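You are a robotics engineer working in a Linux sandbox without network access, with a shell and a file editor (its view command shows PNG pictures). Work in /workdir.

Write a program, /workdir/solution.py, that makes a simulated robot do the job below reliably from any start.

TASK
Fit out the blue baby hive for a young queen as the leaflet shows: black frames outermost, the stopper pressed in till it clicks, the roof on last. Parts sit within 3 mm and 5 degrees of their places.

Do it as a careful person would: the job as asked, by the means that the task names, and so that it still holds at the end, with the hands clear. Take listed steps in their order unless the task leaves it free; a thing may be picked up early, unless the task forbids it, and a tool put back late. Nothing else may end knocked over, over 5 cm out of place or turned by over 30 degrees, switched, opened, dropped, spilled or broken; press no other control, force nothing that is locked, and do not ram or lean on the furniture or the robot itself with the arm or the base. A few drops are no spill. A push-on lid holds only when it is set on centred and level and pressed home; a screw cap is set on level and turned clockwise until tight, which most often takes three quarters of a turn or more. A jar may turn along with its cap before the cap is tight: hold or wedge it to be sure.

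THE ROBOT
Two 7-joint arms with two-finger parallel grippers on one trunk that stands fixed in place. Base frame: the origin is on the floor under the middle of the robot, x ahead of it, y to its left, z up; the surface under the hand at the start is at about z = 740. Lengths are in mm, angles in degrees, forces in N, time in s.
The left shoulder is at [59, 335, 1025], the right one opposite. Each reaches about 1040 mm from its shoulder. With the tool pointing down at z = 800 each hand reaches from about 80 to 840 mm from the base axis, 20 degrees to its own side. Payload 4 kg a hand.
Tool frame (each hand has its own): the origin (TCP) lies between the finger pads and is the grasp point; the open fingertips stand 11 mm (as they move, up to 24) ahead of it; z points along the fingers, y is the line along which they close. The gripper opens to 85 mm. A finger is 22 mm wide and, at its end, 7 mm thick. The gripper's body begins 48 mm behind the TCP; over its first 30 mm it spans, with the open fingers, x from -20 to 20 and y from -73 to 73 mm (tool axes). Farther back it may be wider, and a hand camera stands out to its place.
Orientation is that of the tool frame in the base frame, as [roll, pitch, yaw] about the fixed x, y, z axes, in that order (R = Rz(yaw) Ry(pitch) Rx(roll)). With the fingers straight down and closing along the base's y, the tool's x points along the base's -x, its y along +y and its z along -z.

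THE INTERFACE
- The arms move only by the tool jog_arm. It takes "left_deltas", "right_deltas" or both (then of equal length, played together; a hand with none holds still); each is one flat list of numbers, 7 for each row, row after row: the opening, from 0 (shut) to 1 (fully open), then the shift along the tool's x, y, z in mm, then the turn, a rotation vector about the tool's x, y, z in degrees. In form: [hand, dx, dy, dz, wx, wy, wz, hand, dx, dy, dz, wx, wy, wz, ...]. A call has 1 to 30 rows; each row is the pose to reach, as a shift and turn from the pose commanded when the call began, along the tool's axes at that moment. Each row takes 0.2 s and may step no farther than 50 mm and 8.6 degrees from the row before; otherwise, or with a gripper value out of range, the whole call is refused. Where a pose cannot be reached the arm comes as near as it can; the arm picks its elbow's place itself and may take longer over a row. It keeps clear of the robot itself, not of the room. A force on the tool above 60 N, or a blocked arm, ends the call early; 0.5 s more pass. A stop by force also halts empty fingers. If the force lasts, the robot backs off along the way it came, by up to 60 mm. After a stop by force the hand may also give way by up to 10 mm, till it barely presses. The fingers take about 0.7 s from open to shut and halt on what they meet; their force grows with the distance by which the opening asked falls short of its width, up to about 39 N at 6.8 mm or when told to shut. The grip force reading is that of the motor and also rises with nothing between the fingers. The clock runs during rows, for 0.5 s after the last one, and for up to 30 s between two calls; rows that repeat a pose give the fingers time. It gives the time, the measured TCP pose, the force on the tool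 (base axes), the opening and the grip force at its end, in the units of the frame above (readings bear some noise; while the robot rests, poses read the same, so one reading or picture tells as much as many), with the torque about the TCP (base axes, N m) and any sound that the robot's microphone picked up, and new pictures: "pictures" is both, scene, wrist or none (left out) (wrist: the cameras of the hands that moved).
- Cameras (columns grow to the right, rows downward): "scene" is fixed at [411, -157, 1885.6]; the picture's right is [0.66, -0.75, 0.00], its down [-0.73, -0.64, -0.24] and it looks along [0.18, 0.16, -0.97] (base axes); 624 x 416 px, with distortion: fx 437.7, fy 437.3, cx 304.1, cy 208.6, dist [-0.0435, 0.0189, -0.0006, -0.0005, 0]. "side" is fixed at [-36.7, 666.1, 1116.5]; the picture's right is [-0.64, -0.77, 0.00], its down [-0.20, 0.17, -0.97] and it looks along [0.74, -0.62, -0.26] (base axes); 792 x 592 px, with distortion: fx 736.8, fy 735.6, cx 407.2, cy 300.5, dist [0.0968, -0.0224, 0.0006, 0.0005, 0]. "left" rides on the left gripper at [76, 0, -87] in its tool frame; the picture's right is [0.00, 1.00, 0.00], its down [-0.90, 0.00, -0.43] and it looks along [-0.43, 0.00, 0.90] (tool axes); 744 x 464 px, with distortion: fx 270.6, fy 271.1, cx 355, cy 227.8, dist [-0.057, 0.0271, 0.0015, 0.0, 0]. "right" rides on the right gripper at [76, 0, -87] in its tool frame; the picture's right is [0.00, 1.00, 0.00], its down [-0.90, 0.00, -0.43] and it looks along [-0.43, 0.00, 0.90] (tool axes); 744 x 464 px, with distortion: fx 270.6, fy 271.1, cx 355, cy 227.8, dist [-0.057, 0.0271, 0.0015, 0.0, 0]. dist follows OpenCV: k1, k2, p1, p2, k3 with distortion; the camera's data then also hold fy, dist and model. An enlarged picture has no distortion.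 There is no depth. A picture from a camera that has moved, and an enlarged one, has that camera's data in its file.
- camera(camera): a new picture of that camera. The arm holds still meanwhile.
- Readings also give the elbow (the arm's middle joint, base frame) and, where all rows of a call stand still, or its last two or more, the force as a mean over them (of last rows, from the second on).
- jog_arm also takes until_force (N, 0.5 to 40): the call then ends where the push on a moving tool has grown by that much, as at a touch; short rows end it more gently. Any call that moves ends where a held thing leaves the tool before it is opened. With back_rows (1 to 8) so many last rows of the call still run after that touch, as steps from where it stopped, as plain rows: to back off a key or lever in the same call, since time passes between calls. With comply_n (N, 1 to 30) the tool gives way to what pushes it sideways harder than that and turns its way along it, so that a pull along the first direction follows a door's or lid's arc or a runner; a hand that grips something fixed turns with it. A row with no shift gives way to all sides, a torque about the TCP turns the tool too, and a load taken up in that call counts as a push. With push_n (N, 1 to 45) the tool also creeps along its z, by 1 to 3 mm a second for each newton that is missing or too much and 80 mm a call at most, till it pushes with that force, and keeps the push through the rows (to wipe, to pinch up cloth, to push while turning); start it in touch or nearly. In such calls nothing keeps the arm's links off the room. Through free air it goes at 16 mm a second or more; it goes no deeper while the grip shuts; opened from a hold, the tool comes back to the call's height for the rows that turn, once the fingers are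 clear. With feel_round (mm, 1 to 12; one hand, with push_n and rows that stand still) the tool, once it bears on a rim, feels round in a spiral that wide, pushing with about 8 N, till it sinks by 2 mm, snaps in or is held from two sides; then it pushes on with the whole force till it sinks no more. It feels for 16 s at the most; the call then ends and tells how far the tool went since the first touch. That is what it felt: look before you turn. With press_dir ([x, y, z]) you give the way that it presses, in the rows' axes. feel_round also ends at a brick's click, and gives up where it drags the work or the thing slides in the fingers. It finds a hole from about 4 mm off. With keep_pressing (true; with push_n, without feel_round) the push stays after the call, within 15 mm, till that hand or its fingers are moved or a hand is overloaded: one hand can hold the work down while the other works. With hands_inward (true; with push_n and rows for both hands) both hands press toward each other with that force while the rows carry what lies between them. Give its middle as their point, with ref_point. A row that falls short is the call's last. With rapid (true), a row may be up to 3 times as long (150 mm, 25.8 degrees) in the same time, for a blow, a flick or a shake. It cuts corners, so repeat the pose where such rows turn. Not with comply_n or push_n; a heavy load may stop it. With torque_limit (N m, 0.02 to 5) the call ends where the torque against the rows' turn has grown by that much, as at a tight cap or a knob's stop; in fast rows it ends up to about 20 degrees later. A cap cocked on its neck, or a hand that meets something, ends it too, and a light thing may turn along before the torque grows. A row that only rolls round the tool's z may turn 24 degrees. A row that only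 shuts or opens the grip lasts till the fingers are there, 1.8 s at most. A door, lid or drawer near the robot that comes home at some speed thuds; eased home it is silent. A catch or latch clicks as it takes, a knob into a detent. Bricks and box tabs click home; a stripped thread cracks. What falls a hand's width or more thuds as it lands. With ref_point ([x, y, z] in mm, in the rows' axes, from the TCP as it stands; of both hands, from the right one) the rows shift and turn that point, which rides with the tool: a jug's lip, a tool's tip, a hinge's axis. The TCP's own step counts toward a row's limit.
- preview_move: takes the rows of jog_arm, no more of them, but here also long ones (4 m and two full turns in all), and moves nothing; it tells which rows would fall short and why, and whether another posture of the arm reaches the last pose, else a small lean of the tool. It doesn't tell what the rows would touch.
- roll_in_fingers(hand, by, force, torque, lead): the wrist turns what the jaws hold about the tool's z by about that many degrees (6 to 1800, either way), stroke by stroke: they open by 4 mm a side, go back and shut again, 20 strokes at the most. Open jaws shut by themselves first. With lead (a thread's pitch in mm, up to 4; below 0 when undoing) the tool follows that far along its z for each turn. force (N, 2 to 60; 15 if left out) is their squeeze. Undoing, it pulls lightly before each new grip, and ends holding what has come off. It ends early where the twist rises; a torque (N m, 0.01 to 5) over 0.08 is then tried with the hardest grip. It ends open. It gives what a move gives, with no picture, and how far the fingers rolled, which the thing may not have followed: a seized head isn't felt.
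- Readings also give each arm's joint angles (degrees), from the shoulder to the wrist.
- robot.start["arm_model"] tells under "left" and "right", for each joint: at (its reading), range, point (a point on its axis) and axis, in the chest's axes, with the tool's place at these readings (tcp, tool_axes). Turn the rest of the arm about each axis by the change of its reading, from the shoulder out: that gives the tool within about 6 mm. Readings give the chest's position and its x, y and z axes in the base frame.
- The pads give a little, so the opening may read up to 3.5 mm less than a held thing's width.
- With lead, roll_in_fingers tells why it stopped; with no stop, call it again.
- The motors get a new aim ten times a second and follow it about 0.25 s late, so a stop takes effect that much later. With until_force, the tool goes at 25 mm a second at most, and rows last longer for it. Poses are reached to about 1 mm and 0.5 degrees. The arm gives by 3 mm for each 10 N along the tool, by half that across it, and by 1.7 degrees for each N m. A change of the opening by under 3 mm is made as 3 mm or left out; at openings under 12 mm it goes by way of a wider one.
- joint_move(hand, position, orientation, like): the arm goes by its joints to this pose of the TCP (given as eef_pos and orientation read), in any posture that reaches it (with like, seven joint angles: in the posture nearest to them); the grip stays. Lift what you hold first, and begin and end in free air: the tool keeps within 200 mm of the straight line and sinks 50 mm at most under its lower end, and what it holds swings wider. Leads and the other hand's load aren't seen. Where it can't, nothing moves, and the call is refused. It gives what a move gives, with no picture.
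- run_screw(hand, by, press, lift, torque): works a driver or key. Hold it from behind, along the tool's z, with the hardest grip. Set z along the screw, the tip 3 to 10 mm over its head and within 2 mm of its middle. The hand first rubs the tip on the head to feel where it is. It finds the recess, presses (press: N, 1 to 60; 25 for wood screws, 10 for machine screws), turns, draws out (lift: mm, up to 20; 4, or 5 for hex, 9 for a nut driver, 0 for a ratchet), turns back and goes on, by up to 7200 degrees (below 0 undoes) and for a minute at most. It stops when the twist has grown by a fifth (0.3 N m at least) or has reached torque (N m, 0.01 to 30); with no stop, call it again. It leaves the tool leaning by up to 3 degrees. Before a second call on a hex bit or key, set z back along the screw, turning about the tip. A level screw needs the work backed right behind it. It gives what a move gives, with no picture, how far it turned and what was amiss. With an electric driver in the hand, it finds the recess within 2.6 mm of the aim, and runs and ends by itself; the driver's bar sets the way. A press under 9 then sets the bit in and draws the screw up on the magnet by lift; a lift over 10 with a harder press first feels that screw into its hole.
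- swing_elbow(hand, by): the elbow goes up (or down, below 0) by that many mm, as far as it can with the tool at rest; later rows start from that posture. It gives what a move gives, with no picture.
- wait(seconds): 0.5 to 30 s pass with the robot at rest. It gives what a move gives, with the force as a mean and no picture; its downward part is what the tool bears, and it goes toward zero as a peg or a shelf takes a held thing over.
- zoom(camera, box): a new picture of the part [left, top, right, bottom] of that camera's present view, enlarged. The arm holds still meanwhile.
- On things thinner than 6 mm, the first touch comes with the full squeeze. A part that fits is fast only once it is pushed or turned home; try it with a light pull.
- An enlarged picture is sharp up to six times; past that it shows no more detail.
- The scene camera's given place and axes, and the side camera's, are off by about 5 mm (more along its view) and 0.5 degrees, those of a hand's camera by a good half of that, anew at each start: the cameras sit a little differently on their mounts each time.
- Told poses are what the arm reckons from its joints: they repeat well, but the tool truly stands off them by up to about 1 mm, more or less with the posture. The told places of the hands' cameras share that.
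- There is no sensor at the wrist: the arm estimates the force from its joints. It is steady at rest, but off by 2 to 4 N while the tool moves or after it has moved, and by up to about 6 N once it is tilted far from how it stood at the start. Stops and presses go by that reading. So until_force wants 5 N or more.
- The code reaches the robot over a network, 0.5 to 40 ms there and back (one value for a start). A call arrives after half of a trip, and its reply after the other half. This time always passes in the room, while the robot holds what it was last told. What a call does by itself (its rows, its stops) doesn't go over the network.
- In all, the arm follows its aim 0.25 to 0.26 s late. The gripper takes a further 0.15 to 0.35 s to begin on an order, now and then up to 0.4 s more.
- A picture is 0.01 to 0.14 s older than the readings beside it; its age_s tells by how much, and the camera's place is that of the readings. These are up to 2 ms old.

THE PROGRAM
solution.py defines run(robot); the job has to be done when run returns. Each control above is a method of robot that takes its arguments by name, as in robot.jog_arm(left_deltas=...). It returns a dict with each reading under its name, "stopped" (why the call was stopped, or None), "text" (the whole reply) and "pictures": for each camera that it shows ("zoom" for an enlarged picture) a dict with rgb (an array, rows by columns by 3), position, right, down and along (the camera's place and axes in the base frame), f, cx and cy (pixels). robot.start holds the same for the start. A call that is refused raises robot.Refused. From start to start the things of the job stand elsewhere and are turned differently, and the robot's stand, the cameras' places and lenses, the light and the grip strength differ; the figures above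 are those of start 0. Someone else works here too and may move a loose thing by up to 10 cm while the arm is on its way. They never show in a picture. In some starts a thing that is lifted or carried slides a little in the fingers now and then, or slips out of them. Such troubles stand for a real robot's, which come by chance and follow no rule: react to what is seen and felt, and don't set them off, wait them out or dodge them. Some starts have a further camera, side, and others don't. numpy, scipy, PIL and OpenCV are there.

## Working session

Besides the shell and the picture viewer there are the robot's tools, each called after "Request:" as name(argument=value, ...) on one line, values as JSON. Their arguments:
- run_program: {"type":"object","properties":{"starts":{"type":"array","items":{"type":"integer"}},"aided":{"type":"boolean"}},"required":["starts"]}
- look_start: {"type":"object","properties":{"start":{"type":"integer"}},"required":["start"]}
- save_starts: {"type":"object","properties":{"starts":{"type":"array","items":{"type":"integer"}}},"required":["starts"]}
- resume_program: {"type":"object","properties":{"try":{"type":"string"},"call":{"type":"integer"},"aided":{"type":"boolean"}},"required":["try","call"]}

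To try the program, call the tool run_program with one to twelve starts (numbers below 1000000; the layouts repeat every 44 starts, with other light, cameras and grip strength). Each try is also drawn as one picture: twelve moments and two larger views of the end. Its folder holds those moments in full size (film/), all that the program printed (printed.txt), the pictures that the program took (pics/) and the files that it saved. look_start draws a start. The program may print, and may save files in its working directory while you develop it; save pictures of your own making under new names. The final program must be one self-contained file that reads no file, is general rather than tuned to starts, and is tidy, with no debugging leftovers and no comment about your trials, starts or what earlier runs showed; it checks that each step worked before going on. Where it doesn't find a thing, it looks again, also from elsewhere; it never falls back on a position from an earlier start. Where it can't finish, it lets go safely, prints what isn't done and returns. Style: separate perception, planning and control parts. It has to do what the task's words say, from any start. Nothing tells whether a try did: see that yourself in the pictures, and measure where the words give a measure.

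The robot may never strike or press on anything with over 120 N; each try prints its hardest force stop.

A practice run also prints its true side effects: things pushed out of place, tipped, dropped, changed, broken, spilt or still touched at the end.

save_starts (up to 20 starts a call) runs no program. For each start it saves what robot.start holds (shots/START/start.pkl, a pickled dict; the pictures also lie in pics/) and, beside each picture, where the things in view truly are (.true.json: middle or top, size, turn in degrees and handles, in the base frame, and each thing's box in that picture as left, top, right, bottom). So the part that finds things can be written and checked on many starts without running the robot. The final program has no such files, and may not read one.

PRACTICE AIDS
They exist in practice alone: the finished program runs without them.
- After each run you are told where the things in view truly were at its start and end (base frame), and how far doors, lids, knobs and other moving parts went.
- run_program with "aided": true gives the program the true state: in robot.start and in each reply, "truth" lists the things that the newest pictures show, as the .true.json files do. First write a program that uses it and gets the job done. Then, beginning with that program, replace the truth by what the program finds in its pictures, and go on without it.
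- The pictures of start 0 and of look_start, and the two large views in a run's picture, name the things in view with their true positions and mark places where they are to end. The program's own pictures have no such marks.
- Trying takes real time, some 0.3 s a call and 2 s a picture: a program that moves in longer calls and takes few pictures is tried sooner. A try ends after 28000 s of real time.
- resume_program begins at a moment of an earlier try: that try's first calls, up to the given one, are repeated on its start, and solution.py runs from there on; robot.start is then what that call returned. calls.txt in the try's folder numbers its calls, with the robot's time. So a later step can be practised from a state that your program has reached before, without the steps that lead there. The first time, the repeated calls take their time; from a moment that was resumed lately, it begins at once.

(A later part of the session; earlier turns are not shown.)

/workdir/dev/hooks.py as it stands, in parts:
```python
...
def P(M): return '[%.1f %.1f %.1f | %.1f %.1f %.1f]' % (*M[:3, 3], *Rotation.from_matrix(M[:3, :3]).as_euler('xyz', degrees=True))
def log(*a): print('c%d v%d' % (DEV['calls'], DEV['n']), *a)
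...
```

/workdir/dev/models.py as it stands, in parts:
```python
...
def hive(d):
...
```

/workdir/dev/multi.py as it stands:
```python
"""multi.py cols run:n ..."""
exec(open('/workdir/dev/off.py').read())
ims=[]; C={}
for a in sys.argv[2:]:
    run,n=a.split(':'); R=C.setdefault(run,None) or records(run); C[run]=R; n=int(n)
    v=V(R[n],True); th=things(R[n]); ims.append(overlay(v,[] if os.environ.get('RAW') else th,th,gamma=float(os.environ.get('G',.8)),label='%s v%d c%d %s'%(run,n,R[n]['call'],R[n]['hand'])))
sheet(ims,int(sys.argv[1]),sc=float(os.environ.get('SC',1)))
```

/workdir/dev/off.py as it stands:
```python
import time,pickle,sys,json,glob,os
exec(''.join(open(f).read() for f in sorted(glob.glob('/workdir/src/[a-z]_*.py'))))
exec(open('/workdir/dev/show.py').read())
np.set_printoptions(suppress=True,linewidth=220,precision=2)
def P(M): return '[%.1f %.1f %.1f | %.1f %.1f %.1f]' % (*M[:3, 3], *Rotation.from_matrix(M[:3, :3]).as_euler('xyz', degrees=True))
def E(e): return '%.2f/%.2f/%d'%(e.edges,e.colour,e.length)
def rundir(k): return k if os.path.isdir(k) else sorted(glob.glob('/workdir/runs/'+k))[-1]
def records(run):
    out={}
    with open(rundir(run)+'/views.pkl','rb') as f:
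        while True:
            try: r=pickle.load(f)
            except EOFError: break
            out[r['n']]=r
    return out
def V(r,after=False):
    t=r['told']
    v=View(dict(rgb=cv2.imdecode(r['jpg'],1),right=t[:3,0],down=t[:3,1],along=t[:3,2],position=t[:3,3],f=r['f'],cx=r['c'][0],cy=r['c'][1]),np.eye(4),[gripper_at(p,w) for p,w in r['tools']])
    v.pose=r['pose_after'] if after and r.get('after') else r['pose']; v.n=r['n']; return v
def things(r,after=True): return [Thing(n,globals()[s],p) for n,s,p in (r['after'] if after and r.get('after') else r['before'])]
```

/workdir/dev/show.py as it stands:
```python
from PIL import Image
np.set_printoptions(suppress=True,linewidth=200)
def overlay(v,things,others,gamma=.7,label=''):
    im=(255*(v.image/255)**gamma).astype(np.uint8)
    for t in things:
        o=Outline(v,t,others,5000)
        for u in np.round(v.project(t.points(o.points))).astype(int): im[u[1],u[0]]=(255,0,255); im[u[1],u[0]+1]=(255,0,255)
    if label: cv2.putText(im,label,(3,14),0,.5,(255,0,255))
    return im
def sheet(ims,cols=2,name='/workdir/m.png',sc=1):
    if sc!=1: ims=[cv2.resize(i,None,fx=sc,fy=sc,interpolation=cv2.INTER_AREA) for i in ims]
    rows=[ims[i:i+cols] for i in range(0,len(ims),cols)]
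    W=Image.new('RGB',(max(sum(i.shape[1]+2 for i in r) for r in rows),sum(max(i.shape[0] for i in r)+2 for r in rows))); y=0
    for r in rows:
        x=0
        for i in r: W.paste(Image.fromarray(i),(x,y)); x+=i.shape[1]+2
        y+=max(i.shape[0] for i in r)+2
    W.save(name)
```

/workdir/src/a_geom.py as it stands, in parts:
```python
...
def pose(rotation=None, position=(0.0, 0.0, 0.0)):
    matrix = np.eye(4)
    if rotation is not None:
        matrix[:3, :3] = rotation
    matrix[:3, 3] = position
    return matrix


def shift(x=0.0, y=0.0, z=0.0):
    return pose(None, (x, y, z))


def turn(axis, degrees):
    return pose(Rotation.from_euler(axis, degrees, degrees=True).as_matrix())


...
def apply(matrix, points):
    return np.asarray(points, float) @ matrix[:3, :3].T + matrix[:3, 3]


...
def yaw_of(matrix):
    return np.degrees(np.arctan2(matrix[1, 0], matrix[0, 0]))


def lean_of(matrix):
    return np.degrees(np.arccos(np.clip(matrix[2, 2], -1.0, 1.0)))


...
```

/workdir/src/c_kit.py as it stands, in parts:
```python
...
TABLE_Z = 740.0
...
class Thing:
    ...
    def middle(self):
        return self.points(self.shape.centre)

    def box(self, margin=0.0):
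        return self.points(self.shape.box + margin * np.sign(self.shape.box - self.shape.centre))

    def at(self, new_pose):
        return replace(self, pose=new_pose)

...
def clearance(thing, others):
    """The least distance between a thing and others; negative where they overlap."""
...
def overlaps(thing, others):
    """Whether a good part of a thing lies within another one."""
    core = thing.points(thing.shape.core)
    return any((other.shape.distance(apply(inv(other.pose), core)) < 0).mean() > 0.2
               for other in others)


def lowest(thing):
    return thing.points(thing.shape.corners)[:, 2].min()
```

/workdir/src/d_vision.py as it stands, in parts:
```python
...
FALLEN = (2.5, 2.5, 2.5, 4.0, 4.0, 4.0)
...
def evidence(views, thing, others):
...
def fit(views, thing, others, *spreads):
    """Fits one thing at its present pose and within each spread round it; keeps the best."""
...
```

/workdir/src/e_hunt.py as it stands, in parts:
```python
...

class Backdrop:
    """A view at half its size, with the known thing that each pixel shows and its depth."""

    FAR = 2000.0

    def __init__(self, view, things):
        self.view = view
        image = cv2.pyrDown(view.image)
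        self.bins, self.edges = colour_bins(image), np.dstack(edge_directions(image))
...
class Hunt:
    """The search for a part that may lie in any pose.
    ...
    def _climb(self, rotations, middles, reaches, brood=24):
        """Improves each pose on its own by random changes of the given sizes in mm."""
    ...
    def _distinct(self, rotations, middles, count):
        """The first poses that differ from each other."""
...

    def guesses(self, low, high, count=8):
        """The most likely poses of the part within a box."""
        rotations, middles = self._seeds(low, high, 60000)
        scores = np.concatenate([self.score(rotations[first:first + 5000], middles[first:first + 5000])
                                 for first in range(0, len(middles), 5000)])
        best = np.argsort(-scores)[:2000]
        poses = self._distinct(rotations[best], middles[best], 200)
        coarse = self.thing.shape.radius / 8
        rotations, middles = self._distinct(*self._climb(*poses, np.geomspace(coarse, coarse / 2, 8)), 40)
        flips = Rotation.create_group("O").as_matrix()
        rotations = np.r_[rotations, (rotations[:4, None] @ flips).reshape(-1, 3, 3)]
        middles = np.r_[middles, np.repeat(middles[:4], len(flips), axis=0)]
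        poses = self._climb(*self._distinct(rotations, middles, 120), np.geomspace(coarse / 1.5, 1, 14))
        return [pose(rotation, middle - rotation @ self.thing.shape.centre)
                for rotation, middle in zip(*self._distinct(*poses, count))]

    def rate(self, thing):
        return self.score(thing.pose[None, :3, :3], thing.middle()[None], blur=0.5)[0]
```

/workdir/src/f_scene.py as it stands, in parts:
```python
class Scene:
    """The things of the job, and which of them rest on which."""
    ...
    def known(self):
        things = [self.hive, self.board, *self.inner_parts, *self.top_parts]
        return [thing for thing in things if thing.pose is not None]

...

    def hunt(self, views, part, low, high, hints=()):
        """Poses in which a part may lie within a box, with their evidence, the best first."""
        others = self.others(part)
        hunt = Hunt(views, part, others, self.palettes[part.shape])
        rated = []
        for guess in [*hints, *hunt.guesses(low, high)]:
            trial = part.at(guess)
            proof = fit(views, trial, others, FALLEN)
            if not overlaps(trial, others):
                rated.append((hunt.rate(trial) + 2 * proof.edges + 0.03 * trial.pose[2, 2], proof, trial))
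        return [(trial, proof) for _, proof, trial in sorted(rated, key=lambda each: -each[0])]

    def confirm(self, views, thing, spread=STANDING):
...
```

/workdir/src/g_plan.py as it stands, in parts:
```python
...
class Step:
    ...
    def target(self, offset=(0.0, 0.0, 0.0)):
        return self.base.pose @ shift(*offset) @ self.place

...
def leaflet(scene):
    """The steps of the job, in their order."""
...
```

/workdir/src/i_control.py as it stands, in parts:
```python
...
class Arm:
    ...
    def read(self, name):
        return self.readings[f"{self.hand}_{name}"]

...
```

View /workdir/m.png

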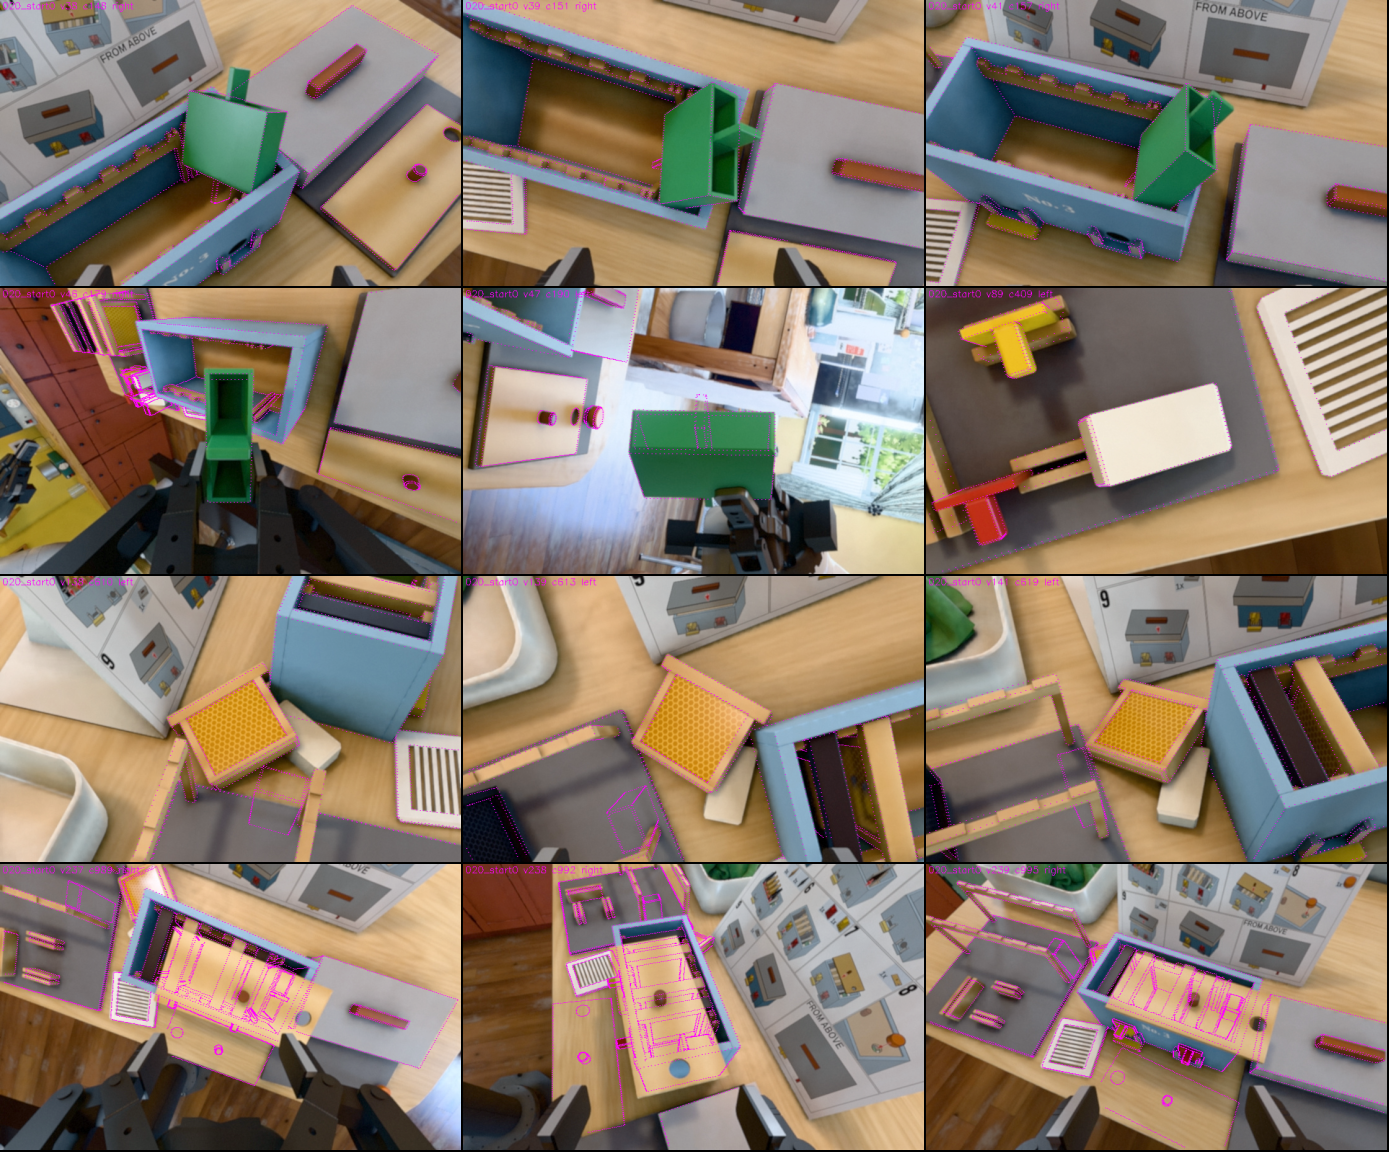

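```bash
cd /workdir; cat > dev/h2.py <<'EOF'
"""h2.py run [view ids of last view...] : replays hunts"""
exec(open('/workdir/dev/off.py').read())
import re
def load(run,name):
    out=[]
    with open(rundir(run)+'/'+name,'rb') as f:
        while True:
            try: out.append(pickle.load(f))
            except EOFError: return out
NAMES={'black frame': 'foundation frame', 'stopper': 'feed hole stopper', 'roof': 'hive roof'}
def mkscene(others):
    sc=Scene(); pool=[sc.hive,sc.board,*sc.inner_parts,*sc.top_parts]
    for n,s,p in others:
        if p[2,3]<0: continue
        t=[t for t in pool if t.name==n and t.pose is None][0]; t.pose=p
    return sc,pool
if __name__=='__main__':
  for arg in sys.argv[1:]:
    run,_,ids=arg.partition(':'); R=records(run); H=load(run,'hunts.pkl'); L=open(rundir(run)+'/log.txt').read()
    drops=[(int(c),n,np.array(p.split(),float)) for c,n,p in re.findall(r'! c(\d+) DROP (.*) at \[(.*)\]',L)]
    ims=[]
    for h in H:
        if ids and str(h['views'][-1]) not in ids.split(','): continue
        if len(h['views'])<4: continue
        sc,pool=mkscene(h['others']); part=[t for t in pool if t.name==h['name'] and t.pose is None][0]
        for c,b in h['pal'].items(): sc.palettes[part.shape][c].append(b)
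        views=[V(R[n]) for n in h['views']]; call=R[h['views'][-1]]['call']
        T=[t for n in h['views'] for t in R[n]['truth'] or [] if t['name']==NAMES.get(part.name,part.name)]
        T=[t for t in T if all(np.linalg.norm(o.middle()-t['centre'])>8 for o in sc.known() if o.name==part.name)]
        hints=h['hints']
        d=[d for d in drops if d[0]<call and d[1]==part.name]
        if not hints and d and hasattr(sc,'landing'):
            yaw=yaw_of(sc.hive.pose); last=shift(*d[-1][2])@turn('z',yaw+5)@shift(*-part.shape.centre)
            hints=[sc.landing(part.at(last))]+[s.target() for s in leaflet(sc) if s.part.name==part.name and s.base.pose is not None][:2]
        t0=time.time(); r=sc.hunt(views,part,h['low'],h['high'],hints)
        def err(t): return min([np.linalg.norm(x['centre']-t.middle()) for x in T] or [-1])
        print(run[4:],h['views'][-1],part.name[:8],'tilt',T and T[-1]['tilt'],'%.0fs'%(time.time()-t0),' | '.join('e%.1f l%.0f %s'%(err(t),lean_of(t.pose),E(e)) for t,e in r[:3]),flush=True)
        if ids and r: ims+=[overlay(v,[r[0][0]],sc.known()+[r[0][0]],label=str(v.n)) for v in views[1::2]]
    if ims: sheet(ims,4,sc=.5)
EOF
python3 dev/h2.py 020_start6:72,76,196,200,274,278; grep -n "stock again c866" -A14 runs/020_start6/log.txt | cut -c1-200 | grep -v '  \.c'
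```

```text
start6 72 fondant  tilt 0 5s e231.0 l33 0.46/0.97/1262 | e237.5 l31 0.42/1.00/1214 | e228.4 l32 0.43/1.00/1280
start6 76 fondant  tilt 0 6s e245.2 l31 0.44/0.93/1662 | e238.6 l38 0.43/0.94/1670 | e250.2 l146 0.48/0.97/1584
start6 196 entrance tilt 60 6s e1.3 l58 0.90/0.94/1507 | e2.0 l122 0.85/0.94/1029 | e21.8 l58 0.67/0.90/1824
start6 200 entrance tilt 60 9s e1.6 l58 0.84/0.94/1296 | e1.5 l58 0.84/0.95/1303 | e1.4 l58 0.81/0.94/1435
start6 274 stopper tilt 180 4s e5.2 l1 0.87/0.99/1064 | e6.0 l42 0.81/0.99/974 | e1.7 l179 0.83/1.00/1430
start6 278 stopper tilt 180 5s e5.1 l1 0.80/1.00/996 | e5.1 l1 0.80/1.00/996 | e1.5 l178 0.80/1.00/1380
979:! stock again c866 left
984-c872 v225 search comb board [685.3 300.7 741.4 | -0.1 -0.0 -87.4] 0.78/0.89/9200
985-c872 v225 search vent slide [579.5 227.7 747.9 | -0.1 0.5 -79.5] 0.47/0.83/748
986-c872 v225 plan vent slide L own w12.0 ax0 cost 0.0 [550.2 221.6 810.4 | -179.3 -39.9 10.1] (array([ 0.,  0., -0.]), array([ 0.,  0., -0.])) cpu 0.1
989-c875 v226 confirm vent slide False [579.5 227.7 747.9 | -0.1 0.5 -79.5] 0.29/0.76/223
990-! stock again c875 left
```

View /workdir/m.png

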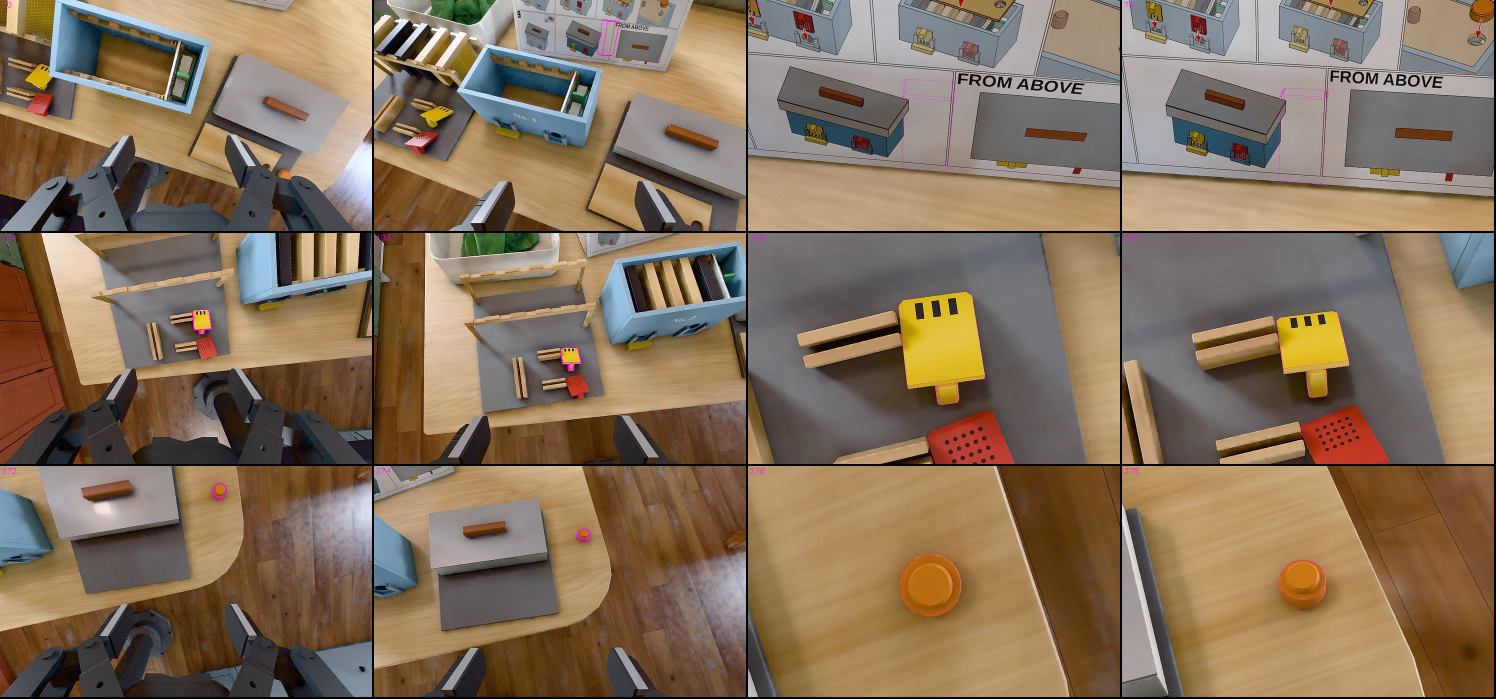

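```bash
cd /workdir; cp -r src src_v2; python3 - <<'EOF'
import re
def sub(f,a,b,n=1):
    s=open(f).read(); assert s.count(a)>=1,(f,a); open(f,'w').write(s.replace(a,b) if n==0 else s.replace(a,b,n))
sub('src/e_hunt.py','''    def guesses(self, low, high, count=8):
        """The most likely poses of the part within a box."""
''','''    def _scattered(self, hints, count=25):
        """Poses round each of the hints."""
        rotations = np.repeat([hint[:3, :3] for hint in hints], count, axis=0)
        middles = np.repeat([apply(hint, self.thing.shape.centre) for hint in hints], count, axis=0)
        changes = self.random.normal(size=(len(middles), 6)) * (18, 18, 6, 5, 5, 10)
        return Rotation.from_rotvec(changes[:, 3:], degrees=True).as_matrix() @ rotations, middles + changes[:, :3]

    def _flipped(self, rotations, middles):
        """Poses turned by right angles in all ways about the middle of the part's surface."""
        flips, offset = Rotation.create_group("O").as_matrix(), self.faces.mean(1)
        flipped = (rotations[:, None] @ flips).reshape(-1, 3, 3)
        return flipped, np.repeat(middles + rotations @ offset, len(flips), axis=0) - flipped @ offset

    def guesses(self, low, high, hints, count=8):
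        """The most likely poses of the part within a box or near one of the hints."""
''')
sub('src/e_hunt.py','''        poses = self._distinct(rotations[best], middles[best], 200)
''','''        poses = joined(self._distinct(rotations[best], middles[best], 200), self._scattered(hints))
''')
sub('src/e_hunt.py','''        flips = Rotation.create_group("O").as_matrix()
        rotations = np.r_[rotations, (rotations[:4, None] @ flips).reshape(-1, 3, 3)]
        middles = np.r_[middles, np.repeat(middles[:4], len(flips), axis=0)]
        poses = self._climb(*self._distinct(rotations, middles, 120), np.geomspace(coarse / 1.5, 1, 14))
''','''        poses = joined((rotations, middles), self._flipped(rotations[:4], middles[:4]))
        poses = self._climb(*self._distinct(*poses, 120), np.geomspace(coarse / 1.5, 1, 14))
''')
sub('src/e_hunt.py','''class Backdrop:''','''def joined(first, second):
    return [np.concatenate(pair) for pair in zip(first, second)]


class Backdrop:''')
sub('src/f_scene.py','''    def hunt(self, views, part, low, high, hints=()):
        """Poses in which a part may lie within a box, with their evidence, the best first."""
        others = self.others(part)
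        hunt = Hunt(views, part, others, self.palettes[part.shape])
        rated = []
        for guess in [*hints, *hunt.guesses(low, high)]:
            trial = part.at(guess)
            proof = fit(views, trial, others, FALLEN)
            if not overlaps(trial, others):
                rated.append((hunt.rate(trial) + 2 * proof.edges + 0.03 * trial.pose[2, 2], proof, trial))
        return [(trial, proof) for _, proof, trial in sorted(rated, key=lambda each: -each[0])]
''','''    def landing(self, falling):
        """The pose at which a thing that falls straight down first meets something."""
        while headroom(falling, self.known()) > 3:
            falling = falling.at(shift(z=-3) @ falling.pose)
        return falling.pose

    def hunt(self, views, part, low, high, hints):
        """Poses in which a part may lie within a box, with their evidence, the best first."""
        others = self.others(part)
        hunt = Hunt(views, part, others, self.palettes[part.shape])
        rated = []
        for guess in [*hints, *hunt.guesses(low, high, hints)]:
            trial = part.at(guess)
            proof = fit(views, trial, others, FALLEN)
            if not overlaps(trial, others) and proof.length > 0:
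                sunk = np.clip(-1.5 - headroom(trial, others), 0, 8)
                rated.append((hunt.rate(trial) + 2 * proof.edges + 0.2 * np.log(proof.length) - 0.05 * sunk
                              + 0.03 * trial.pose[2, 2], proof, trial))
        return [(trial, proof) for _, proof, trial in sorted(rated, key=lambda each: -each[0])]
''')
s=open('src/c_kit.py').read()
s+='''

def headroom(thing, others):
    """The least distance of a thing from the table and from others."""
    return min(lowest(thing) - TABLE_Z, clearance(thing, others))
'''
open('src/c_kit.py','w').write(s)
EOF
sed -i 's/r=sc.hunt(views,part,h\[.low.\],h\[.high.\],hints)/r=sc.hunt(views,part,h["low"],np.minimum(h["high"],(870,1e4,1e4)),hints or [shift(*(h["low"]+h["high"])\/2)])/' dev/h2.py
(python3 dev/h2.py 020_start0 > /tmp/a.txt; python3 dev/h2.py 020_start13 >> /tmp/a.txt) & python3 dev/h2.py 020_start6 020_start2:42,46,69,73,81,85,385,389,401,405,409,413,416,420,424,428,432,436,440,444,453,457,515,519 > /tmp/b.txt; wait; cat /tmp/a.txt /tmp/b.txt | cut -c6-135
```

```text
0 25 queen ex tilt 90 14s e1.4 l90 0.88/1.00/3111 | e1.1 l91 0.65/0.99/3114 | e10.3 l88 0.47/0.91/3297
0 29 queen ex tilt 90 14s e1.8 l90 0.76/0.98/3243 | e1.7 l89 0.74/0.98/3243 | e1.6 l91 0.54/0.93/3123
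0 37 feeder tilt 41 12s e1.1 l40 0.77/0.94/3417 | e26.5 l141 0.63/0.92/2002 | e56.2 l12 0.21/0.81/3257
0 41 feeder tilt 41 8s e1.3 l40 0.73/0.97/3680 | e26.5 l140 0.61/0.93/2210 | e27.3 l140 0.60/0.96/2205
0 60 feeder tilt 0 7s e0.7 l0 0.73/0.80/3622 | e7.9 l48 0.34/0.77/3577 | e2.0 l66 0.36/0.71/2882
0 64 feeder tilt 0 7s e1.4 l0 0.70/0.92/3202 | e1.4 l0 0.68/0.92/3215 | e27.0 l180 0.73/0.85/1497
0 87 fondant  tilt 69 6s e1.0 l110 0.79/1.00/1634 | e1.7 l88 0.76/1.00/1470 | e4.4 l110 0.64/1.00/1496
0 91 fondant  tilt 69 7s e1.6 l111 0.65/1.00/1754 | e1.6 l111 0.65/1.00/1752 | e2.0 l110 0.36/0.97/1782
0 137 comb fra tilt 88 7s e0.9 l88 0.70/0.97/3729 | e1.9 l77 0.46/0.94/3399 | e1.5 l105 0.46/0.93/3699
0 141 comb fra tilt 88 8s e1.6 l90 0.63/0.98/3951 | e1.6 l90 0.62/0.98/3930 | e118.5 l174 0.44/0.68/1437
0 149 comb fra tilt 46 7s e1.3 l45 0.71/0.96/3396 | e2.2 l136 0.44/0.91/4155 | e5.4 l134 0.45/0.90/3723
0 153 comb fra tilt 46 8s e1.1 l46 0.62/0.95/3300 | e0.9 l46 0.60/0.96/3300 | e2.9 l134 0.48/0.89/3786
0 186 entrance tilt 90 8s e3.0 l89 0.60/0.93/1492 | e22.5 l87 0.48/0.75/1749 | e5.7 l91 0.43/0.90/1411
0 190 entrance tilt 90 9s e3.3 l89 0.52/0.76/1413 | e3.6 l89 0.47/0.84/1164 | e2.2 l95 0.42/0.73/1143
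0 235 inner co tilt 0 9s e1.0 l0 0.80/0.98/4740 | e1.1 l0 0.71/0.99/4740 | e15.8 l180 0.79/0.97/3336
0 239 inner co tilt 0 8s e1.0 l0 0.80/0.98/4740 | e1.2 l0 0.70/0.99/4740 | e15.9 l180 0.79/0.97/3336
0 243 inner co tilt 0 10s e0.9 l0 0.62/0.89/4746 | e173.8 l2 0.28/0.98/4131 | e173.9 l2 0.26/0.97/4134
0 247 inner co tilt 0 8s e184.1 l8 0.32/0.98/4530 | e183.8 l9 0.31/0.98/4506 | e185.8 l7 0.31/0.98/4473
0 251 inner co tilt 0 7s e1.1 l0 0.83/0.97/4608 | e1.1 l0 0.73/0.98/4608 | e15.8 l180 0.80/0.96/3168
0 255 inner co tilt 0 8s e1.4 l0 0.82/0.99/4287 | e1.2 l0 0.73/0.99/4278 | e15.9 l180 0.81/0.98/2916
0 259 inner co tilt 0 8s e157.5 l142 0.41/0.97/2751 | e162.1 l143 0.42/0.95/2619 | e171.1 l49 0.24/0.93/4626
0 267 roof tilt 25 7s e2.0 l25 0.76/0.98/7660 | e18.4 l155 0.48/0.96/10848 | e296.0 l148 0.37/0.79/9328
0 271 roof tilt 25 8s e2.1 l25 0.80/0.98/7588 | e2.2 l25 0.79/0.98/7584 | e18.4 l155 0.48/0.96/10996
0 301 roof tilt 25 8s e1.5 l25 0.79/0.98/7932 | e17.1 l153 0.36/0.95/9444 | e260.1 l79 0.29/0.85/7688
0 305 roof tilt 25 8s e1.6 l25 0.85/0.98/7848 | e1.6 l25 0.85/0.98/7848 | e17.9 l155 0.49/0.96/11488
0 335 roof tilt 25 7s e2.0 l25 0.80/0.98/8068 | e17.7 l153 0.36/0.95/10036 | e320.9 l148 0.36/0.93/5988
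0 339 roof tilt 25 8s e2.2 l25 0.86/0.99/7852 | e2.2 l25 0.85/0.99/7856 | e18.2 l155 0.49/0.96/11476
0 369 roof tilt 25 8s e1.5 l25 0.80/0.98/8092 | e16.8 l154 0.34/0.95/9396 | e290.6 l148 0.35/0.85/5904
0 373 roof tilt 25 8s e1.5 l25 0.84/0.98/7844 | e1.6 l25 0.83/0.99/7840 | e18.3 l155 0.46/0.97/11376
13 67 black fr tilt 0 6s e0.6 l1 0.82/0.97/1905 | e0.8 l91 0.58/0.99/2313 | e2.6 l180 0.55/0.97/2853
13 71 black fr tilt 0 7s e0.5 l0 0.76/0.98/1950 | e0.5 l0 0.76/0.98/1956 | e1.8 l90 0.49/0.98/2316
13 88 comb fra tilt 9 7s e1.4 l5 0.75/0.98/2649 | e3.0 l175 0.52/0.92/3495 | e1.6 l90 0.61/0.96/2835
13 92 comb fra tilt 5 7s e2.5 l3 0.56/0.95/2283 | e1.8 l4 0.55/0.95/2283 | e0.7 l170 0.44/0.81/3462
13 120 comb fra tilt 83 7s e1.6 l83 0.72/0.97/2922 | e7.6 l171 0.44/0.98/3177 | e2.1 l96 0.59/0.95/2757
13 124 comb fra tilt 83 8s e1.1 l83 0.73/0.93/3147 | e1.1 l83 0.73/0.92/3147 | e2.6 l173 0.46/0.95/3855
13 189 inner co tilt 0 8s e1.3 l0 0.84/0.98/4953 | e1.3 l0 0.75/0.99/4953 | e16.3 l179 0.83/0.99/3546
13 193 inner co tilt 0 8s e1.5 l0 0.85/0.98/4938 | e1.5 l0 0.77/0.99/4941 | e16.5 l179 0.83/0.98/3567
13 222 roof tilt 0 8s e1.6 l0 0.84/0.99/8140 | e4.2 l167 0.33/0.90/9736 | e31.6 l9 0.30/0.77/8096
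13 226 roof tilt 0 8s e1.5 l0 0.88/0.99/8280 | e1.6 l0 0.87/0.99/8288 | e18.1 l179 0.55/0.96/12204
6 34 feeder tilt 65 13s e1.7 l66 0.91/0.97/3227 | e26.6 l115 0.78/0.92/2210 | e303.2 l96 0.39/0.83/787
6 38 feeder tilt 65 15s e1.7 l65 0.85/0.96/3272 | e1.9 l66 0.83/0.96/3312 | e26.5 l116 0.72/0.97/2347
6 72 fondant  tilt 0 13s e7.5 l17 0.67/0.76/608 | e180.9 l84 0.45/0.95/1152 | e203.2 l108 0.40/0.97/1094Traceback (most recent call last):
  File "/workdir/dev/h2.py", line 35, in <module>
    t0=time.time(); r=sc.hunt(views,part,h["low"],np.minimum(h["high"],(870,1e4,1e4)),hints or [shift(*(h["low"]+h["high"])/2)])
                      ~~~~~~~^^^^^^^^^^^^^^^^^^^^^^^^^^^^^^^^^^^^^^^^^^^^^^^^^^^^^^^^^^^^^^^^^^^^^^^^^^^^^^^^^^^^^^^^^^^^^^^^^^^
  File "<string>", line 1111, in hunt
  File "<string>", line 997, in guesses
  File "<string>", line 942, in _seeds
  File "numpy/random/_generator.pyx", line 1112, in numpy.random._generator.Generator.uniform
  File "numpy/random/_common.pyx", line 619, in numpy.random._common.cont
  File "numpy/random/_common.pyx", line 524, in numpy.random._common.cont_broadcast_2
  File "numpy/random/_common.pyx", line 387, in numpy.random._common.check_array_constraint
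ValueError: high - low < 0
```

```bash
cd /workdir; sed -i 's/np.minimum(h\["high"\],(870,1e4,1e4))/np.maximum(h["low"]+1,np.minimum(h["high"],(870,1e4,1e4)))/' dev/h2.py
python3 dev/h2.py 020_start6:112,116,139,143,178,182,196,200,251,255,274,278,302,306 > /tmp/a.txt & python3 dev/h2.py 020_start2:42,46,69,73,81,85,385,389,400,404,408,412,416,420,424,428,432,436,440,444,453,457,515,519 > /tmp/b.txt; wait; cat /tmp/a.txt /tmp/b.txt | cut -c6-135; grep "hunt entr" runs/020_start2/log.txt | cut -c1-140 | awk '!s[$2]++'
```

```text
6 112 black fr tilt 0 14s e1.5 l0 0.80/0.91/2301 | e4.5 l180 0.55/0.90/3189 | e22.8 l179 0.61/0.95/2217
6 116 black fr tilt 0 14s e1.4 l0 0.75/0.91/2199 | e1.4 l0 0.75/0.92/2205 | e1.5 l91 0.49/0.95/2592
6 139 comb fra tilt 0 13s e1.4 l0 0.86/0.94/2346 | e3.2 l180 0.60/0.87/3378 | e3.1 l96 0.59/0.93/2853
6 143 comb fra tilt 0 14s e0.9 l0 0.79/0.94/2394 | e1.2 l0 0.78/0.95/2442 | e3.6 l180 0.52/0.86/3462
6 178 black fr tilt 0 14s e1.4 l2 0.80/0.96/1698 | e18.1 l177 0.64/0.81/2244 | e9.9 l173 0.63/0.96/2718
6 182 black fr tilt 0 15s e1.0 l0 0.81/0.98/1716 | e2.7 l4 0.75/0.97/1662 | e18.2 l178 0.56/0.72/2265
6 196 entrance tilt 60 13s e1.3 l58 0.91/0.94/1530 | e21.9 l58 0.69/0.90/1842 | e2.0 l122 0.85/0.95/1008
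6 200 entrance tilt 60 16s e1.5 l58 0.84/0.95/1303 | e1.5 l58 0.84/0.95/1302 | e1.9 l60 0.67/0.90/1441
6 251 inner co tilt 19 15s e1.6 l19 0.91/0.98/4362 | e1.6 l19 0.81/0.98/4365 | e16.7 l160 0.91/0.98/2982
6 255 inner co tilt 19 15s e1.5 l19 0.91/0.98/4497 | e1.5 l19 0.91/0.98/4503 | e1.5 l19 0.83/0.98/4500
6 274 stopper tilt 180 10s e1.8 l177 0.83/1.00/1420 | e5.5 l1 0.87/0.99/1060 | e5.7 l45 0.83/0.99/1008
6 278 stopper tilt 180 11s e1.4 l178 0.81/1.00/1386 | e1.5 l178 0.80/1.00/1380 | e5.1 l1 0.80/1.00/996
6 302 stopper tilt 180 14s e5.0 l1 0.86/0.96/972 | e1.0 l178 0.80/0.96/1330 | e2.1 l140 0.67/0.96/1288
6 306 stopper tilt 180 15s e1.3 l178 0.82/0.98/1368 | e1.5 l179 0.79/0.99/1368 | e5.5 l1 0.80/0.98/996
2 42 fondant  tilt 61 15s e1.1 l119 0.90/0.99/1732 | e1.1 l118 0.59/0.95/1672 | e3.6 l116 0.49/0.97/1706
2 46 fondant  tilt 61 14s e0.7 l119 0.83/0.99/1758 | e0.7 l119 0.83/0.99/1766 | e0.7 l119 0.83/0.99/1784
2 69 fondant  tilt 90 12s e2.1 l92 0.78/0.91/1232 | e2.0 l93 0.74/0.89/1034 | e9.9 l97 0.45/0.85/1300
2 73 fondant  tilt 90 13s e1.3 l90 0.77/0.91/1168 | e1.3 l89 0.77/0.91/1168 | e1.4 l90 0.76/0.91/1170
2 81 black fr tilt 46 13s e0.8 l46 0.81/0.97/2832 | e1.8 l133 0.59/0.95/3648 | e2.3 l134 0.62/0.97/3282
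2 85 black fr tilt 46 14s e1.1 l46 0.70/0.92/3531 | e3.2 l135 0.52/0.95/4029 | e1.9 l133 0.46/0.95/4317
2 385 black fr tilt 0 14s e1.0 l2 0.78/0.94/1770 | e0.6 l1 0.73/0.94/1671 | e2.8 l178 0.52/0.98/2622
2 389 black fr tilt 0 15s e0.5 l1 0.67/0.95/1719 | e5.0 l7 0.53/0.94/2010 | e18.8 l179 0.45/0.69/2301
2 400 entrance tilt 90 13s e5.1 l91 0.62/0.87/1588 | e18.6 l86 0.70/0.86/889 | e4.2 l91 0.55/0.87/1272
2 404 entrance tilt 90 15s e14.8 l83 0.41/0.85/1093 | e6.1 l89 0.36/0.84/1068 | e7.4 l85 0.37/0.82/1167
2 408 entrance tilt 90 14s e10.0 l88 0.51/0.85/1692 | e11.6 l62 0.45/0.79/1714 | e6.3 l91 0.51/0.87/1141
2 412 entrance tilt 90 14s e16.2 l73 0.36/0.84/940 | e7.1 l85 0.35/0.82/1215 | e9.4 l89 0.35/0.81/969
2 416 entrance tilt 90 14s e4.3 l91 0.54/0.81/1210 | e4.8 l89 0.45/0.82/912 | e17.9 l89 0.45/0.74/1594
2 420 entrance tilt 90 15s e13.8 l82 0.35/0.85/1072 | e1.4 l43 0.33/0.78/1182 | e6.0 l89 0.29/0.80/1614
2 424 entrance tilt 90 6s e0.5 l92 0.86/0.92/1756 | e1.3 l85 0.72/0.89/1672 | e0.7 l89 0.68/0.89/1726
2 428 entrance tilt 90 7s e1.2 l90 0.38/0.85/1527 | e2.4 l48 0.35/0.76/1212 | e9.0 l89 0.36/0.82/967
2 432 entrance tilt 90 7s e1.0 l88 0.83/0.95/1500 | e21.7 l85 0.85/0.93/838 | e4.3 l78 0.63/0.91/1549
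2 436 entrance tilt 90 6s e2.6 l48 0.35/0.77/1206 | e9.9 l82 0.33/0.83/1179 | e8.4 l87 0.35/0.82/1182
2 440 entrance tilt 90 6s e1.3 l97 0.82/0.90/1867 | e2.0 l90 0.65/0.90/1554 | e18.5 l78 0.65/0.83/930
2 444 entrance tilt 90 7s e1.1 l91 0.63/0.89/1255 | e0.6 l89 0.42/0.85/1404 | e1.1 l90 0.48/0.86/1345
2 453 entrance tilt 60 6s e2.3 l57 0.93/0.93/1165 | e22.2 l58 0.67/0.92/1635 | e21.8 l118 0.60/0.79/1807
2 457 entrance tilt 60 8s e2.9 l59 0.62/0.91/1354 | e3.1 l57 0.62/0.92/1339 | e23.3 l56 0.48/0.89/1900
2 515 roof tilt 3 7s e0.8 l3 0.81/0.99/7156 | e0.9 l3 0.78/0.99/7156 | e0.9 l3 0.78/0.99/7156
2 519 roof tilt 3 7s e0.9 l3 0.80/0.99/6796 | e0.9 l3 0.79/0.99/6800 | e17.8 l177 0.48/0.97/10384
c1401 v400   hunt entrance slide [667.3 211.3 749.0 | 83.2 -3.5 130.2] [688.47 229.85 741.32] 0.79/0.89/921
c1413 v404   hunt entrance slide [666.2 211.9 747.4 | 68.0 -4.4 128.3] [689.1  229.96 747.31] 0.33/0.83/904
c1427 v408   hunt entrance slide [667.3 211.1 748.2 | 83.0 -1.3 130.3] [688.61 229.48 740.62] 0.77/0.88/811
c1439 v412   hunt entrance slide [666.8 209.2 753.1 | 82.0 -21.6 133.3] [685.52 230.54 746.43] 0.41/0.85/1092
c1453 v416   hunt entrance slide [666.0 211.8 751.9 | -93.3 -0.4 -53.0] [688.01 228.39 761.34] 0.79/0.92/1650
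c1465 v420   hunt entrance slide [666.1 208.8 757.6 | 81.0 -27.1 134.5] [684.24 230.81 751.72] 0.31/0.82/1146
c1479 v424   hunt entrance slide [665.9 211.1 751.3 | -92.3 0.8 -51.9] [687.54 227.92 761.26] 0.85/0.92/1756
c1491 v428   hunt entrance slide [667.0 212.5 749.1 | 42.8 -4.0 127.9] [688.37 228.04 761.41] 0.35/0.77/1234
c1503 v432   hunt entrance slide [666.5 211.0 750.9 | -89.7 0.8 -51.6] [687.7  227.59 762.05] 0.87/0.95/1671
c1515 v436   hunt entrance slide [666.6 211.9 749.0 | 72.3 -2.8 127.7] [689.5  229.8  746.79] 0.38/0.83/957
c1527 v440   hunt entrance slide [667.2 210.7 747.7 | -80.0 -0.2 -49.0] [685.84 226.92 763.18] 0.66/0.84/1666
c1541 v444   hunt entrance slide [665.5 211.5 749.1 | -90.2 -0.5 -52.7] [686.94 227.95 759.98] 0.67/0.90/1252
c1589 v453   hunt entrance slide [633.0 182.3 746.4 | 57.7 -0.7 -35.8] [616.13 159.11 751.54] 0.92/0.94/1066
c1601 v457   hunt entrance slide [632.1 181.2 748.1 | 55.9 -1.0 -36.3] [615.11 158.28 754.07] 0.63/0.91/1513
```

```bash
cd /workdir; SC=0.5 python3 dev/multi.py 4 020_start2:425 020_start2:426 020_start2:427 020_start2:428 020_start2:441 020_start2:442 020_start2:443 020_start2:444 020_start0:187 020_start0:188 020_start0:189 020_start0:190
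```

```text
(no output)
```

View /workdir/m.png

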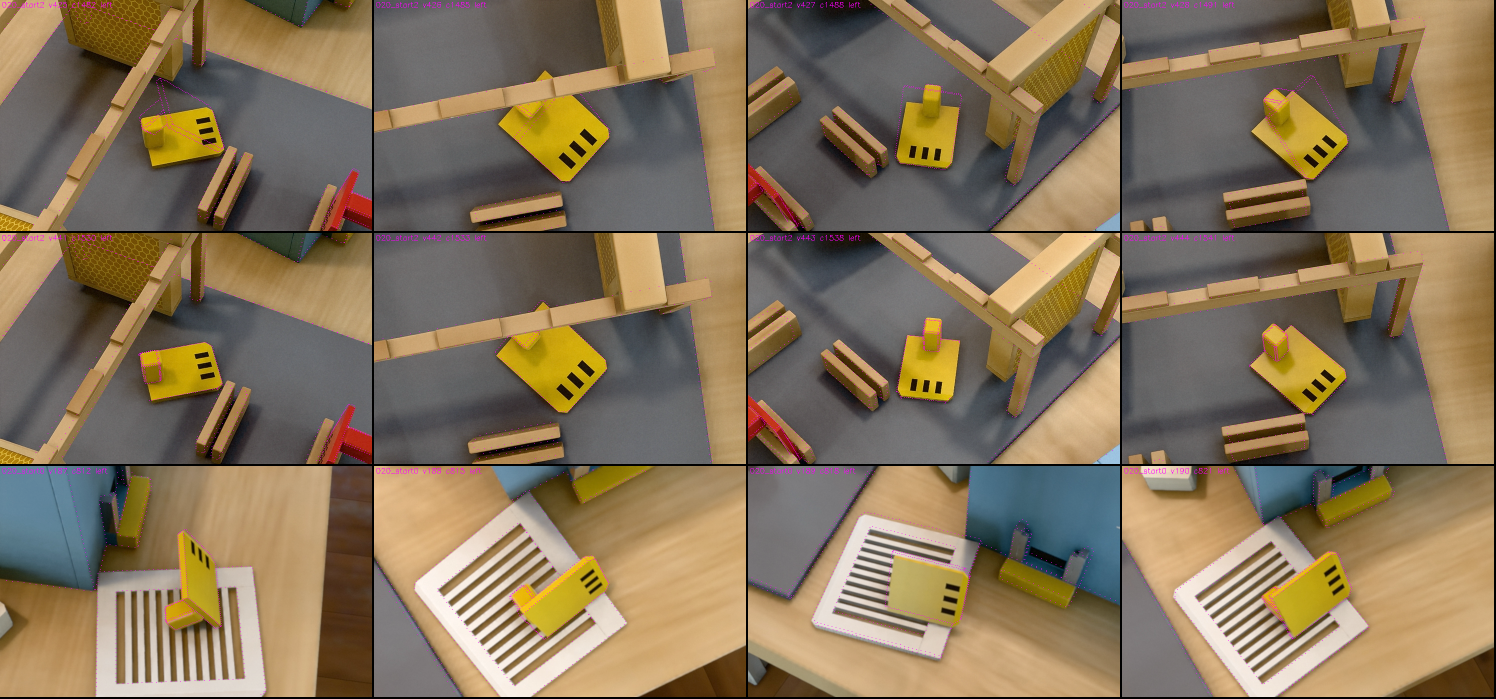

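```bash
cd /workdir; cat > dev/h3.py <<'EOF'
exec(open('/workdir/dev/h2.py').read().split("if __name__")[0])
for run,last in (('020_start2',428),('020_start2',444),('020_start2',404),('020_start0',190),('020_start0',91),('020_start13',92)):
    R=records(run); h=[h for h in load(run,'hunts.pkl') if h['views'][-1]==last][0]
    sc,pool=mkscene(h['others']); part=[t for t in pool if t.name==h['name'] and t.pose is None][0]
    views=[V(R[n]) for n in h['views']]
    g=h['hints'][0] if last!=404 else [x for x in load(run,'hunts.pkl') if x['views'][-1]==428][0]['hints'][0]
    t=part.at(g); e=fit(views,t,sc.known(),FALLEN); print(run,last,P(t.pose),E(e))
    for v in views:
        u=t.at(t.pose); e0=evidence([v],u,sc.known()); e=fit([v],u,sc.known(),(1.2,1.2,1.2,.5,.5,.5))
        print('   ',E(e0),E(e),v.pose[:3,:3].T@(u.middle()-t.middle()),'px/mm %.1f'%(v.focal/np.linalg.norm(v.eye-t.middle())))
EOF
python3 dev/h3.py
```

```text
020_start2 428 [666.6 211.2 748.5 | -89.9 -0.2 -52.2] 0.54/0.90/1234
    0.38/0.87/336 0.73/0.89/334 [ 0.13  0.76 -0.22] px/mm 2.8
    0.45/0.86/189 0.77/0.92/192 [-0.4   0.68 -1.62] px/mm 3.5
    0.76/0.91/325 0.78/0.93/325 [ 0.21 -0.24 -0.11] px/mm 2.7
    0.55/0.94/384 0.74/0.93/385 [ 0.24 -0.11 -0.46] px/mm 3.1
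020_start2 444 [665.5 211.2 747.4 | -87.6 -0.5 -52.1] 0.62/0.91/1315
    0.61/0.90/397 0.75/0.87/339 [-0.5   0.03 -0.64] px/mm 2.8
    0.80/0.87/207 0.79/0.85/202 [-0.26  0.04 -1.16] px/mm 3.5
    0.58/0.92/325 0.75/0.91/337 [ 0.62  0.42 -0.83] px/mm 2.7
    0.53/0.94/385 0.71/0.92/415 [-0.6  -1.2  -1.36] px/mm 3.0
020_start2 404 [666.2 211.2 748.3 | -90.3 -0.6 -52.3] 0.70/0.92/1230
    0.73/0.91/331 0.73/0.91/331 [-0.23  0.14 -0.09] px/mm 2.9
    0.63/0.89/196 0.78/0.89/196 [-0.13  0.72 -3.3 ] px/mm 3.7
    0.72/0.94/322 0.79/0.92/325 [ 0.39 -0.01 -0.36] px/mm 2.8
    0.70/0.93/379 0.71/0.94/379 [ 0.18 -0.05  0.58] px/mm 3.0
020_start0 190 [587.8 41.4 764.6 | 88.4 57.5 -169.1] 0.52/0.76/1413
    0.67/0.92/412 0.77/0.95/414 [0.02 0.67 1.13] px/mm 3.1
    0.54/0.89/328 0.68/0.89/328 [ 0.56 -0.27  2.06] px/mm 3.2
    0.27/0.30/285 0.63/0.41/262 [-0.89  2.76  0.29] px/mm 2.8
    0.56/0.86/387 0.67/0.88/387 [-0.39 -0.3   2.25] px/mm 2.9
020_start0 91 [573.9 254.1 783.3 | -178.4 -68.7 -88.8] 0.65/1.00/1754
    0.93/1.00/478 0.94/1.00/480 [-0.03  0.32 -0.89] px/mm 2.6
    0.91/0.99/392 0.94/1.00/392 [ 0.21  0.51 -1.46] px/mm 3.1
    0.33/0.99/426 0.90/1.00/426 [-0.9   1.42 -0.66] px/mm 2.5
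    0.46/1.00/458 0.92/1.00/460 [-0.67  0.   -1.08] px/mm 2.8
020_start13 92 [753.9 231.2 759.4 | 0.2 -4.2 -90.3] 0.55/0.95/2283
    0.37/0.85/840 0.48/0.86/846 [ 0.48  1.27 -1.82] px/mm 1.7
    0.65/0.99/399 0.94/0.98/327 [ 0.24  0.12 -0.05] px/mm 2.0
    0.59/0.95/654 0.61/0.95/651 [ 0.   -0.33  0.38] px/mm 1.7
    0.73/0.99/390 0.74/0.99/390 [ 0.01 -0.1   0.23] px/mm 1.9
```

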